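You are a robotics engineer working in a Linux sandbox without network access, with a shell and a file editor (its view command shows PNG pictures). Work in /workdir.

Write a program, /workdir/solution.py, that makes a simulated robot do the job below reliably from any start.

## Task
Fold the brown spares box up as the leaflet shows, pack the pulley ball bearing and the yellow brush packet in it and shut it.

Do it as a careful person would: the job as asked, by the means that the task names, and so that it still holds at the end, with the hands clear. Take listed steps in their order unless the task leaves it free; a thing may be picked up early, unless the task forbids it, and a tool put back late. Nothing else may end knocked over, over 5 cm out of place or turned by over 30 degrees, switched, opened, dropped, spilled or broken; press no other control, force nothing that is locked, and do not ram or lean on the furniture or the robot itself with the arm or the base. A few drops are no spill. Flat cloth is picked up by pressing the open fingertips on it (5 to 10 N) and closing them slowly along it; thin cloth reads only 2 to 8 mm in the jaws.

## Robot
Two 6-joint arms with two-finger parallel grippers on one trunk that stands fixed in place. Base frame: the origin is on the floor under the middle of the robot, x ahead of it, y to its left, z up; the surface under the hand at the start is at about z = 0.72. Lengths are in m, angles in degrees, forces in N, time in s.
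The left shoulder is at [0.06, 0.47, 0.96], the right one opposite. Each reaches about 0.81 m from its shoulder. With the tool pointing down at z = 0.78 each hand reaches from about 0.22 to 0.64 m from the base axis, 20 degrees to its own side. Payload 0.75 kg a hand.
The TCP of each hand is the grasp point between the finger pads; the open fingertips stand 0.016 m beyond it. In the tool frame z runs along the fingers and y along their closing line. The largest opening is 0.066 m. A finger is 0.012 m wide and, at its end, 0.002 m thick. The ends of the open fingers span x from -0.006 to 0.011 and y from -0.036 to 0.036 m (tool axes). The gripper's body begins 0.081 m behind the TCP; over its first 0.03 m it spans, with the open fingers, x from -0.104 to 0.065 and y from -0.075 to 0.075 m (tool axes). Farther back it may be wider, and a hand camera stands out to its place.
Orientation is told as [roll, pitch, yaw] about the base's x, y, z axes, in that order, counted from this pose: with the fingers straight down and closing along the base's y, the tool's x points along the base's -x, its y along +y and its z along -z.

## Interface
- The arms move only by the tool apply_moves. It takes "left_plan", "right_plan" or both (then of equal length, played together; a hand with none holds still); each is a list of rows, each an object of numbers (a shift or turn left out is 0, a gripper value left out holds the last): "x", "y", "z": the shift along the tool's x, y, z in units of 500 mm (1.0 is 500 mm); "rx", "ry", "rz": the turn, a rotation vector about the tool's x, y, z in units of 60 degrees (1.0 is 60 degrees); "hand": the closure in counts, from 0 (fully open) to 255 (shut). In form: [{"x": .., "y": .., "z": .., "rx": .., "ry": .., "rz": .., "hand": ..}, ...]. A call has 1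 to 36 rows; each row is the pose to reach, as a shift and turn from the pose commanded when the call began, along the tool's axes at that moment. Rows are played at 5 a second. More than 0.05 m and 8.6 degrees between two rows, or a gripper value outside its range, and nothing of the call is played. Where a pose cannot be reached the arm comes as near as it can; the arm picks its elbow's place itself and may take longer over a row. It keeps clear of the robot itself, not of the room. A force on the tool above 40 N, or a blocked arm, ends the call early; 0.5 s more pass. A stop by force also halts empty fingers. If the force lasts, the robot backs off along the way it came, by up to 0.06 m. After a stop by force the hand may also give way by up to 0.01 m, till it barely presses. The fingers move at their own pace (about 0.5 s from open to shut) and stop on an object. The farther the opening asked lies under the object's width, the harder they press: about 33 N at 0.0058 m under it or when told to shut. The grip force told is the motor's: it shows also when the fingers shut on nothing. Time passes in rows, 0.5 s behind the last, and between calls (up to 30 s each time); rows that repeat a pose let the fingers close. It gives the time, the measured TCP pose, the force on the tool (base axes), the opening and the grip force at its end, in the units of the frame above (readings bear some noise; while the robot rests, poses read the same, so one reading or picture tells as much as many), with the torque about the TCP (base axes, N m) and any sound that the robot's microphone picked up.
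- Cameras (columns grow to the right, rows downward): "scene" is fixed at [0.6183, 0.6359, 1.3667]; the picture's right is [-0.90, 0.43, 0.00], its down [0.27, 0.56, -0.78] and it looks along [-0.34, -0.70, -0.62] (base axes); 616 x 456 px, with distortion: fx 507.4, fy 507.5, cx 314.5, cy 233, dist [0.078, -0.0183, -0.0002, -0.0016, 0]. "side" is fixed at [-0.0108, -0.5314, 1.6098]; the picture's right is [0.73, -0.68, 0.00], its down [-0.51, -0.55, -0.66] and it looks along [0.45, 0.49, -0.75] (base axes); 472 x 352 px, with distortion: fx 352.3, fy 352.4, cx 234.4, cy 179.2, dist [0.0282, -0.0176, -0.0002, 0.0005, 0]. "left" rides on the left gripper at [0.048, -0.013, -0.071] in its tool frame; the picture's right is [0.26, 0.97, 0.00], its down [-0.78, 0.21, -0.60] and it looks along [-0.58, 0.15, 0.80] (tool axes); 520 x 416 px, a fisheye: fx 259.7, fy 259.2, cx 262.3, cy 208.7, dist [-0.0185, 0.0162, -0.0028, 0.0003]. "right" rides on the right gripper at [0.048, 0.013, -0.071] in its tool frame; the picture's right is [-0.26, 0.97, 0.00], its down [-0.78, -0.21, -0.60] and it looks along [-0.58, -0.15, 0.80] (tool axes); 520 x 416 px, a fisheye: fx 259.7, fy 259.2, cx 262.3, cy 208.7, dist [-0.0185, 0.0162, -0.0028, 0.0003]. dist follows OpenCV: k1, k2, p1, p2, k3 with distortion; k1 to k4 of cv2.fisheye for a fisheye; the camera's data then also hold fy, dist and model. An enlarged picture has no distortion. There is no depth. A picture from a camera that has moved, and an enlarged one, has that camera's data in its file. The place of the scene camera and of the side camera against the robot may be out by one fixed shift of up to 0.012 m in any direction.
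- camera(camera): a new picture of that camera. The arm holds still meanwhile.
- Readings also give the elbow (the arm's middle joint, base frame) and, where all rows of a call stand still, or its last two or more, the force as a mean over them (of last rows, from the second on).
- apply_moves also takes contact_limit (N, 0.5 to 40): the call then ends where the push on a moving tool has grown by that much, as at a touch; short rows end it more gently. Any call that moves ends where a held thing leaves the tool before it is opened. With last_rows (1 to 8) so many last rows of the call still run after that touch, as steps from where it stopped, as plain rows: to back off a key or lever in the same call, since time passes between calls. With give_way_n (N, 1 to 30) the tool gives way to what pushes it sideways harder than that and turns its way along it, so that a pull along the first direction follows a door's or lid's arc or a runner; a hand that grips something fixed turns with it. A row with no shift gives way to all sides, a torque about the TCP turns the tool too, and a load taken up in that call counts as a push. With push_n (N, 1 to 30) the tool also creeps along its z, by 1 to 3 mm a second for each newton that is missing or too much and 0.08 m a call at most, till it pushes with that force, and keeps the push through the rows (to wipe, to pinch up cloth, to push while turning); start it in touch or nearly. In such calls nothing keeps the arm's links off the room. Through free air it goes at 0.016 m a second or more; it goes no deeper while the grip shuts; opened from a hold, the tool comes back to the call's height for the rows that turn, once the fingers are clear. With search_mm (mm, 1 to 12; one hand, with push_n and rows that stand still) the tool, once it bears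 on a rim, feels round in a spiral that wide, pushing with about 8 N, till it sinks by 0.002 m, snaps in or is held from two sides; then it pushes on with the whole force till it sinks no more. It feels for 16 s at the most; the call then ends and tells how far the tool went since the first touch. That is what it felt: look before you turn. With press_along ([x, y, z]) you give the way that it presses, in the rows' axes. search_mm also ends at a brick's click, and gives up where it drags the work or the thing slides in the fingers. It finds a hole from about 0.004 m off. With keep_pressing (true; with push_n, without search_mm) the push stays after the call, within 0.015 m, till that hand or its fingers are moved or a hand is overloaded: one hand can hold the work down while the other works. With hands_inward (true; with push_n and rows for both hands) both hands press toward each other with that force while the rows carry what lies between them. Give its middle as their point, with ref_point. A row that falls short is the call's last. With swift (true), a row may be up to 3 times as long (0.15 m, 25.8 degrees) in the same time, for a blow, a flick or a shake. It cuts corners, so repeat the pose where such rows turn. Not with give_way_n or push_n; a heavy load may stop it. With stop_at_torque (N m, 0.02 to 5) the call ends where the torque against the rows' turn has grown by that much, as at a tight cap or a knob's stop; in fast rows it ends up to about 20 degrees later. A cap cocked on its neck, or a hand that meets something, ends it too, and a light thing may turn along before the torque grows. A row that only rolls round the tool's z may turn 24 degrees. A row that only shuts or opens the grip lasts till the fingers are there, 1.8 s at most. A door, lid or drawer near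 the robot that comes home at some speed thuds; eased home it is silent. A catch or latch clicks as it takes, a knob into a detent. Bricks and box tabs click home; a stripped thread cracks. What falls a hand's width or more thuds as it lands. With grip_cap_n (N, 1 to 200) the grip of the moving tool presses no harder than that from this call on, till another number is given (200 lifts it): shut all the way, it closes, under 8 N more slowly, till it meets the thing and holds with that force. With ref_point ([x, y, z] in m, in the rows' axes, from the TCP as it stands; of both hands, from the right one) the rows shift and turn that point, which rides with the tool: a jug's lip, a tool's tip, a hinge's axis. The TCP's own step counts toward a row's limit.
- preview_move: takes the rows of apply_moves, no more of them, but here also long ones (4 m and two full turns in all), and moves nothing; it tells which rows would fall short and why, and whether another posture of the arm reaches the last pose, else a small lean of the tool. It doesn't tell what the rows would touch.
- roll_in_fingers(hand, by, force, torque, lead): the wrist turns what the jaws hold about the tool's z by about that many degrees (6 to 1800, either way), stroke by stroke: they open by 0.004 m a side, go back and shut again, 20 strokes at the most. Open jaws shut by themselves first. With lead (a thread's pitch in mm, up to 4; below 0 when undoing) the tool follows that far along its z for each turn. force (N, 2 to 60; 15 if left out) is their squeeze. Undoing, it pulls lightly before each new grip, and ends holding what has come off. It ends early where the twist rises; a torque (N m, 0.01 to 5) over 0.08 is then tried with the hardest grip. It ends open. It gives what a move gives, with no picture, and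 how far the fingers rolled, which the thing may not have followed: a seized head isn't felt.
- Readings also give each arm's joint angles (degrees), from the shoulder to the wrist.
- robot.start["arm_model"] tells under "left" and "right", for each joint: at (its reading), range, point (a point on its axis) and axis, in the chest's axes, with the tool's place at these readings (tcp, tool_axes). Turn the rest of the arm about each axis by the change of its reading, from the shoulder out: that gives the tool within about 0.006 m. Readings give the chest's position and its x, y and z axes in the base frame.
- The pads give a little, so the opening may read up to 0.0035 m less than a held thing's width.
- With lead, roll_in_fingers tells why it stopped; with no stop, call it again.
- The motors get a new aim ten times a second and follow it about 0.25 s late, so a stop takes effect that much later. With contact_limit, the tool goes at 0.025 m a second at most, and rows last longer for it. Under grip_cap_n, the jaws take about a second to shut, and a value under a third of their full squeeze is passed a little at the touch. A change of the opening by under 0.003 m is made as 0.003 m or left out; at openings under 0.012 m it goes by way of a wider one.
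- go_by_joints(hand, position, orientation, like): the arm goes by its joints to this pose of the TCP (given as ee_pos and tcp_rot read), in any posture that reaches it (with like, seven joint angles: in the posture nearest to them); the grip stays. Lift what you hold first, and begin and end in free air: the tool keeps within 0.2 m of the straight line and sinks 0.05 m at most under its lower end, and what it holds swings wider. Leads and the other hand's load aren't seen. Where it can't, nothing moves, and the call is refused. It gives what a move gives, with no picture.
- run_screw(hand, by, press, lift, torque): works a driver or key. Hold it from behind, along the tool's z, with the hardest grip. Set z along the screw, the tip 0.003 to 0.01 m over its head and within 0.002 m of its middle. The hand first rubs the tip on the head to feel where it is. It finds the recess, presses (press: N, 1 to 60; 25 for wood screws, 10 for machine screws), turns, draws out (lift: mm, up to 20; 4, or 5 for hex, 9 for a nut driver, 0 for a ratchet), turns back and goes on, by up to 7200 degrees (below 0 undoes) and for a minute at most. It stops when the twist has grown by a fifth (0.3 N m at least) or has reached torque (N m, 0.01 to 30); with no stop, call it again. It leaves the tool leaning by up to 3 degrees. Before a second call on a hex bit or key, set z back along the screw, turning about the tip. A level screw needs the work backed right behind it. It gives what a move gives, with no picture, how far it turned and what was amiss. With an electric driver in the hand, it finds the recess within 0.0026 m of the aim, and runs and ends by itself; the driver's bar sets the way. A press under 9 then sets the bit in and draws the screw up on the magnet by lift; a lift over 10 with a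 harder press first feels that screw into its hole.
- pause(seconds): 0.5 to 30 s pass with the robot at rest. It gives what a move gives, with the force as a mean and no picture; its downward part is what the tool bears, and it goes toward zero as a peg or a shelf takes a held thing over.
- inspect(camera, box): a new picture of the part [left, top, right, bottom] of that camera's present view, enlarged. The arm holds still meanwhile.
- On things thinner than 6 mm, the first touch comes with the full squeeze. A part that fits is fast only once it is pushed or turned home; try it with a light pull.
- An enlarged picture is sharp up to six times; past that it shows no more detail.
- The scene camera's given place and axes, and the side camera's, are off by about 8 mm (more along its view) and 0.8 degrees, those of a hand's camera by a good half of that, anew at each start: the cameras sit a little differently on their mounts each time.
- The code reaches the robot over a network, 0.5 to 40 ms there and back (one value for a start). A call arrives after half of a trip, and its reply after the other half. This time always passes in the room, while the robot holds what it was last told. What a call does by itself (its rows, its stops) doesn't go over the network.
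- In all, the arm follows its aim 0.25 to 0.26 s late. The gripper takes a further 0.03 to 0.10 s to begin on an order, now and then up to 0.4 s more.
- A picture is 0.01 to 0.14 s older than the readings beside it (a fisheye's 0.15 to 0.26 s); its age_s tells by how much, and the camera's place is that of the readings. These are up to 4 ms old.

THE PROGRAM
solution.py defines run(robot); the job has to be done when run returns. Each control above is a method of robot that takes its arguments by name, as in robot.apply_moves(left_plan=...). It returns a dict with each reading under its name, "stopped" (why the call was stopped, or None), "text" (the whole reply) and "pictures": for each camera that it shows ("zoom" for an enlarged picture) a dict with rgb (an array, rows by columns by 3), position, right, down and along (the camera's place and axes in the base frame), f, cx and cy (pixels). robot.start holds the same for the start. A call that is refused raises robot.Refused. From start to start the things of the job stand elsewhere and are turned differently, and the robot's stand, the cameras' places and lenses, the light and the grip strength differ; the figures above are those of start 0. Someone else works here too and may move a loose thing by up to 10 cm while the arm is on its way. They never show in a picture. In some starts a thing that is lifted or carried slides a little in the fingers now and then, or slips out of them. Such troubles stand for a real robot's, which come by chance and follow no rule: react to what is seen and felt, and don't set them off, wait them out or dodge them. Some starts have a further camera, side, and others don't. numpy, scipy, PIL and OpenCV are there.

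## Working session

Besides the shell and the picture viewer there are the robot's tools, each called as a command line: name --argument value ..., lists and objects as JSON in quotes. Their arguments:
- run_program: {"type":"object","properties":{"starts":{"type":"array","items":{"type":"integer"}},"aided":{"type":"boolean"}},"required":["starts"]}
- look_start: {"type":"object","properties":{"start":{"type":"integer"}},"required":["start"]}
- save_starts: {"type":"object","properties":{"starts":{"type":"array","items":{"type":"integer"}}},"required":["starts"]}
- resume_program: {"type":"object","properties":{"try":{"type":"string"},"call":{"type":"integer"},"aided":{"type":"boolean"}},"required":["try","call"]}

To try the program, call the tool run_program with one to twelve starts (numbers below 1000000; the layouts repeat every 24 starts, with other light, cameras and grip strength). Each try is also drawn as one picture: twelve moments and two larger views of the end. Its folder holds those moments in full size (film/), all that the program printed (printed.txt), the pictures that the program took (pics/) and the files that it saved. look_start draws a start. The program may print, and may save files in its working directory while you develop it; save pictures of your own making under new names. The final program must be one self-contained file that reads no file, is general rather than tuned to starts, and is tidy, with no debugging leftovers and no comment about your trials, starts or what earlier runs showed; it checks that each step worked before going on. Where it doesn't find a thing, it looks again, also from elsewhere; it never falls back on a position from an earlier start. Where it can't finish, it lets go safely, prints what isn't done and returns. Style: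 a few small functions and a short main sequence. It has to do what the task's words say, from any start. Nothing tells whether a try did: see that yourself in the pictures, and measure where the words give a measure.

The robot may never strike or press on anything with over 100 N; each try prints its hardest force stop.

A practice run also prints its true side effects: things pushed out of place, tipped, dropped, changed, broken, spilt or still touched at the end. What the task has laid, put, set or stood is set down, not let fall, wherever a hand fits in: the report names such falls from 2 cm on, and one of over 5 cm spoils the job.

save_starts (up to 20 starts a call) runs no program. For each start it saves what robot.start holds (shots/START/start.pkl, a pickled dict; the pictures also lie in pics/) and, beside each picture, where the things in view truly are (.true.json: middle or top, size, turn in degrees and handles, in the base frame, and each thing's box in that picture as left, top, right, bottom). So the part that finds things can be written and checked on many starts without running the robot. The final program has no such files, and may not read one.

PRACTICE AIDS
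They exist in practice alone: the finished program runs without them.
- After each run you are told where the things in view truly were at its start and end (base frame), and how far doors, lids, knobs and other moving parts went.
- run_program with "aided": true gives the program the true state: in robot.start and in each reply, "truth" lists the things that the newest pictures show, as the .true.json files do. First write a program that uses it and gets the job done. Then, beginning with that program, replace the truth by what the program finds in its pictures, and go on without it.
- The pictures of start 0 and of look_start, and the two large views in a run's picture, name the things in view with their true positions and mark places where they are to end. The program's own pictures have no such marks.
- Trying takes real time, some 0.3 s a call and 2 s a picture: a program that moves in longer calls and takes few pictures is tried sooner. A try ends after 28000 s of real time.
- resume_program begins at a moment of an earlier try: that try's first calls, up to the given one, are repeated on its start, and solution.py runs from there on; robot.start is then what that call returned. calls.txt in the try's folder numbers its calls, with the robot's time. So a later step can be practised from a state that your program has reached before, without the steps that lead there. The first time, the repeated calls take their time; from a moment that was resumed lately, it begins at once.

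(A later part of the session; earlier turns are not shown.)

View /tmp/m.png

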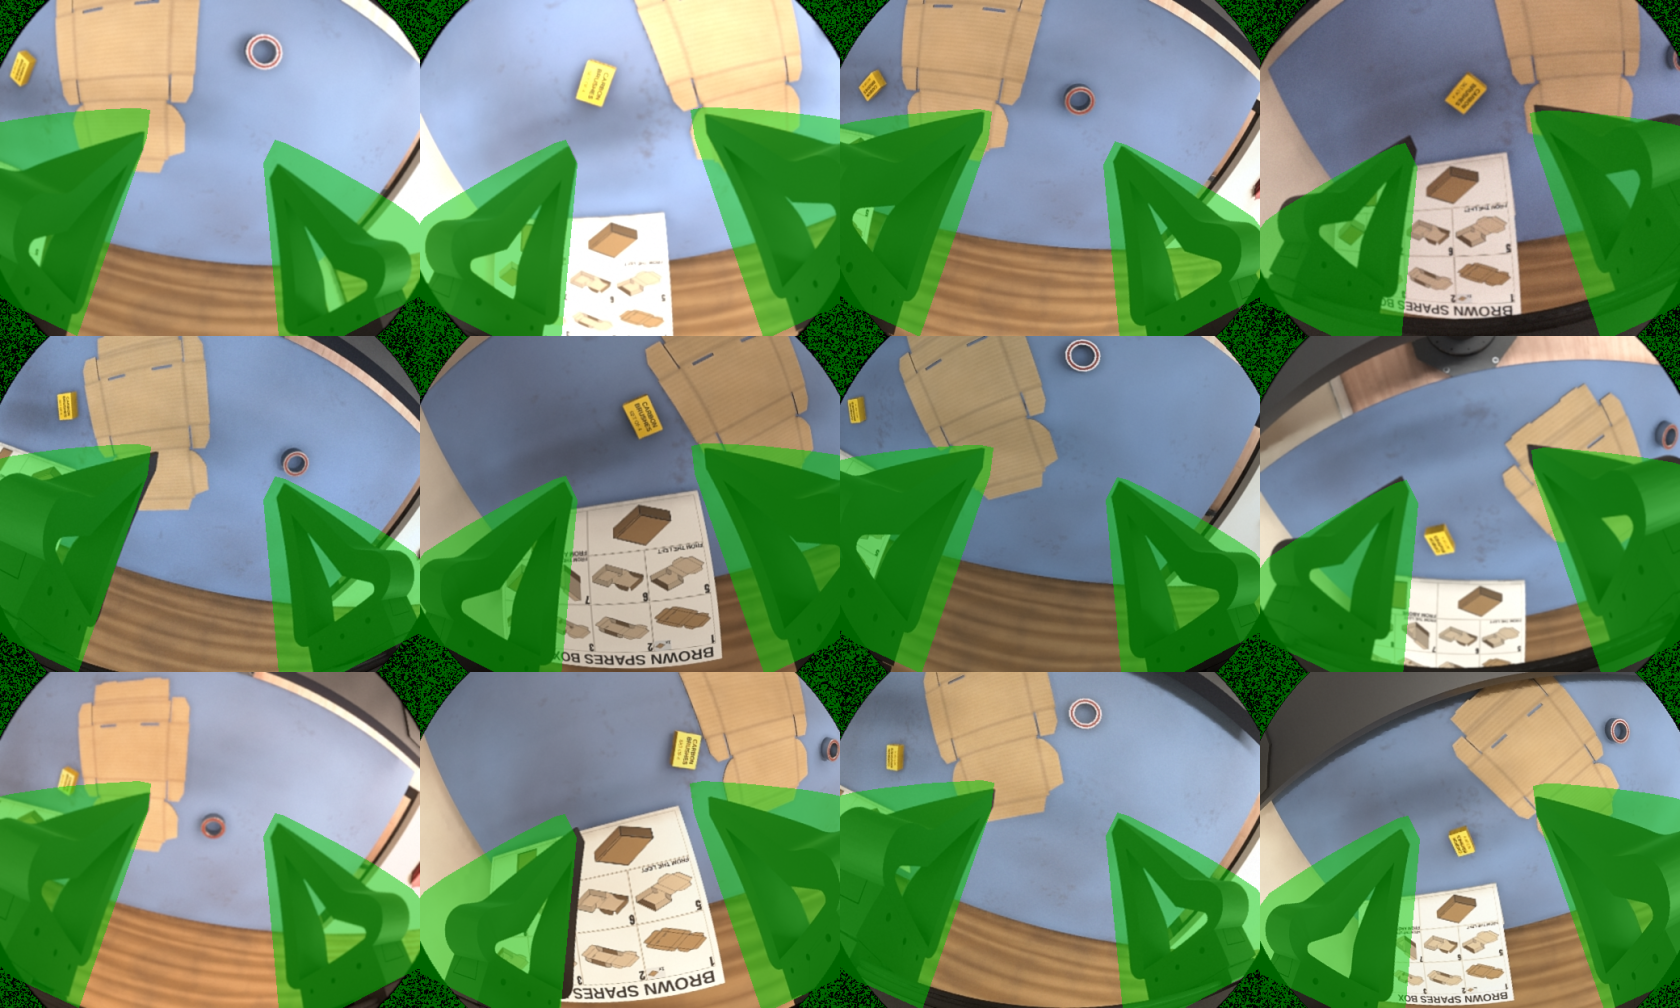

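```bash
cd /workdir && cat runs/051*/log.txt | cut -c1-170; cat runs/053*/log.txt | cut -c1-170; cat dev/e23.py dev/e24.py; grep -v pinch runs/029*/log.txt | cut -c1-200 | head -30
```

```text
#476 held low [192.  67.] up [141. 109.] R [-88. -83.  30.] [0, 0, 48] [96, 98, 87, 90] [306.  -1.  81.] 0
#477 under low [162.   5.] up [111.  48.] R [-87. -83.  30.] [0, 0, 48] [96, 98, 87, 90] [306.  -1.  81.] 0
#478 lift low [141.  68.] up [ 90. 110.] R [-87. -84.  30.] [15, 13, 50] [96, 98, 87, 90] [306.  -1.  81.] 0
#479 lift low [ 51. 146.] up [  1. 188.] R [-87. -82.  30.] [53, 23, 49] [96, 98, 87, 90] [306.  -1.  81.] 0
#480 lift low [-52. 139.] up [-103.  181.] R [-88. -81.  30.] [72, 50, 49] [96, 98, 87, 90] [306.  -1.  82.] 0
#481 rest low [109. 126.] up [ 59. 168.] R [-88. -82.  30.] [30, 23, 49] [96, 98, 87, 90] [306.  -1.  82.] 0
MARK raised call 481
#482 behind low [129.  12.] up [79. 54.] R [-88. -83.  31.] [33, 24, 49] [96, 98, 88, 90] [306.  -1.  82.] 0
#483 34 25 low [109.  30.] up [59. 72.] R [-88. -83.  30.] [41, 27, 49] [96, 98, 88, 90] [306.  -1.  82.] 0
#484 66 29 low [58. 52.] up [ 8. 94.] R [-89. -83.  30.] [66, 36, 49] [96, 98, 88, 90] [306.  -0.  82.] 0
#485 82 33 low [32. 48.] up [-19.  90.] R [-89. -83.  30.] [80, 40, 49] [96, 98, 89, 90] [306.  -0.  82.] 0
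#486 90 34 low [18. 44.] up [-33.  87.] R [-89. -83.  30.] [89, 40, 49] [96, 98, 89, 90] [306.  -0.  82.] 0
#487 90 42 low [11. 41.] up [-39.  83.] R [-89. -83.  30.] [91, 44, 49] [96, 98, 90, 90] [306.  -0.  82.] 0
#490 holder off low [15. 41.] up [-35.  83.] R [-122.  -84.   72.] [91, 42, 49] [96, 98, 90, 90] [304.  -5.  79.] 0
#491 90 50 low [10. 34.] up [-40.  76.] R [-122.  -84.   72.] [91, 49, 49] [96, 98, 90, 90] [304.  -5.  79.] 0
#492 90 58 low [ 5. 28.] up [-45.  71.] R [-122.  -84.   72.] [91, 57, 49] [96, 98, 90, 90] [304.  -5.  79.] 0
zoom front=89 rim=82 inner=97 back=91 lid=57 flap=49 LS=89 LFE=90 LBE=90 LW=96 RS=90 RFE=90 RBE=90 RW=98 [304.5  -5.2  79.2]
MARK claw call 493
calls 493 real 103 cpu 1
#495 over low [ 6. 28.] up [-45.  71.] R [-126.   -0.  115.] [91, 58, 49] [96, 98, 90, 90] [304.  -6.  79.] 0
#496 on low [ 2. 27.] up [-46.  72.] R [-115.   -1.   96.] [91, 58, 55] [96, 98, 90, 90] [304.  -8.  79.] 0
#497 60 62 push 3.3 err -3.2 low [ 3. 25.] up [-47.  68.] R [-115.   -0.   86.] [90, 64, 60] [96, 98, 90, 90] [304.  -8.  79.] 0
#498 60 62 push 2.5 err -2.8 low [ 3. 25.] up [-47.  68.] R [-116.    0.   85.] [90, 64, 60] [96, 98, 90, 90] [304.  -8.  79.] 0
#499 64 78 push 3.0 err -1.3 low [ 5. 24.] up [-48.  64.] R [-114.   -0.   73.] [84, 75, 64] [96, 98, 89, 90] [304.  -8.  78.] 0
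#500 68 92 push 3.8 err 0.4 low [ 4. 24.] up [-51.  61.] R [-114.   -1.   62.] [85, 79, 79] [96, 98, 89, 89] [304.  -6.  78.] 0
#501 71 102 push 5.0 err 0.9 low [ 3. 24.] up [-53.  58.] R [-113.   -1.   53.] [85, 81, 96] [95, 98, 89, 89] [304.  -5.  78.] 0
#502 73 102 push 5.2 err -1.9 low [ 4. 24.] up [-53.  56.] R [-110.   -1.   51.] [85, 82, 105] [95, 98, 89, 89] [304.  -6.  78.] 0
#503 76 100 push 4.5 err -1.3 low [ 3. 24.] up [-56.  53.] R [-112.   -0.   47.] [86, 84, 100] [95, 98, 89, 89] [304.  -6.  78.] 0
MARK in call 503
#504 off low [ 4. 24.] up [-56.  50.] R [-142.   -1.   78.] [86, 86, 90] [95, 98, 89, 89] [304.  -8.  78.] 0
#505 press 85 low [ 6. 21.] up [-57.  42.] R [-143.   -0.   78.] [87, 93, 86] [95, 97, 89, 89] [304.  -8.  78.] 0
#506 press 90 low [ 7. 22.] up [-57.  38.] R [-143.   -0.   79.] [87, 96, 84] [95, 97, 90, 89] [304.  -8.  78.] 0
#507 press 93 low [ 4. 26.] up [-60.  38.] R [-143.   -0.   79.] [91, 93, 88] [95, 97, 90, 90] [304.  -8.  78.] 0
MARK pressed call 507
#509 slack low [ 5. 26.] up [-60.  38.] R [-144.    0.   79.] [91, 93, 88] [95, 97, 90, 90] [304.  -8.  78.] 0
#510 up8 low [11. 35.] up [-53.  51.] R [-144.    0.   79.] [87, 96, 83] [95, 97, 89, 89] [304.  -8.  78.] 0
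#511 up low [ 13. 134.] up [-51. 150.] R [-144.    1.   79.] [87, 96, 83] [95, 97, 89, 89] [304.  -8.  78.] 0
#512 end low [ 12. 138.] up [-52. 154.] R [-144.    1.   80.] [87, 96, 83] [95, 97, 89, 89] [304.  -8.  78.] 0
#513 end low [ 10. 143.] up [-54. 160.] R [-143.   -0.   82.] [87, 96, 83] [95, 97, 89, 89] [304.  -8.  78.] 0
zoom front=89 rim=82 inner=97 back=87 lid=96 flap=83 LS=90 LFE=90 LBE=89 LW=95 RS=90 RFE=90 RBE=89 RW=97 [304.5  -8.2  78.2]
calls 514 real 98 cpu 1
def main(robot):
    job=TrueJob(robot,33,'packed'); h=hands=job.hands; L,R=h.arms
    shift_box(job,on_table(275,80,-12)); job.zoom()
    fold_panel(job,'left wing',L,(168,77,90),31.6,(160,-20,32),152,0); job.look(); job.note('lw',L)
    shift_box(job,on_table(335,-25,85)); job.zoom(); job.mark('wings')
    fold_panel(job,'flap',L,(213.5,5,0),31,(124,-25,28),100,0,dwell=0); job.look(); job.note('flap',L)
    shift_box(job,on_table(305,0,80)); job.zoom(); job.mark('set')
def main(robot):
    job=TrueJob(robot,51,'claw'); h=hands=job.hands; L,R=h.arms; say=sayer(job)
    tuck(job,say,49); job.zoom(250)
over [-38.7  -1.8  41. ] [91.0, 79.1, 15.2, 98.2, 87.0] [ -8. -12.   5.] 49.6 0.1 0
(-37, 31, 0, -4) [-38.3   0.1  29.9] [90.0, 90.1, 21.1, 94.2, 89.0] [-3. -5.  5.] 50.0 0.0 0
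(-33, 21, 0, -3) [-35.   -0.4  21.8] [89.9, 98.1, 25.3, 93.1, 90.4] [1. 4. 8.] 50.2 0.0 0
36 [-32.4  -0.1  20.5] [90.4, 97.3, 28.7, 92.4, 90.4] [-10. -16.   8.] 37.0 2.7 0
  * call 197 stopped stopped in row 4 (right hand): the held thing left the tool; the commanded pose is now the measured one
28 [-24.    3.   15.2] [90.7, 97.9, 47.2, 91.8, 90.4] [2. 1. 1.] 27.0 3.9 0
  * call 199 stopped stopped in row 3 (right hand): the held thing left the tool; the commanded pose is now the measured one
22 [-18.4   4.3  14.9] [90.3, 97.1, 56.7, 90.6, 90.4] [ 8.  9. -0.] 21.7 7.9 0
16 [-13.9   4.3  15.9] [88.3, 94.2, 63.9, 89.4, 89.5] [ 7.  9. -5.] 19.400000000000002 19.9 0
shut [-11.3   5.4  17.8] [88.4, 85.3, 77.3, 89.7, 88.4] [ 8. 10. -4.] 16.9 27.1 1
zoom front=88 rim=85 inner=77 back=1 LS=88 LFE=90 LBE=87 RS=88 RFE=89 RBE=90 [342.4  22.   91.2]
roll 8 [-8.4  5.8 17.9] [89.9, 69.9, 110.1, 89.5, 87.8] [ 6.  8. -2.] 9.700000000000001 27.9 0
  * call 205 heard click, click
roll 0 [-7.4  6.  15.5] [90.1, 80.2, 100.4, 89.8, 88.3] [-10. -17.   4.] 8.6 23.8 0
roll -6 [-7.9  6.3 16.1] [90.6, 80.3, 100.3, 90.0, 88.4] [-11. -20.   6.] 8.9 25.3 1
roll 0 [-8.6  7.6 16.3] [89.9, 80.2, 100.3, 89.5, 88.4] [ 8.  7. -2.] 8.6 23.6 0
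open [-12.6   4.   15.9] [89.3, 79.9, 98.8, 89.5, 88.4] [ 7.  9. -6.] 30.599999999999998 0.0 0
zoom front=89 rim=80 inner=99 LS=88 LFE=90 LBE=87 RS=88 RFE=90 RBE=90 [344.4  23.   92.2]
MARK rolled call 214
calls 214 real 64 cpu 1
```

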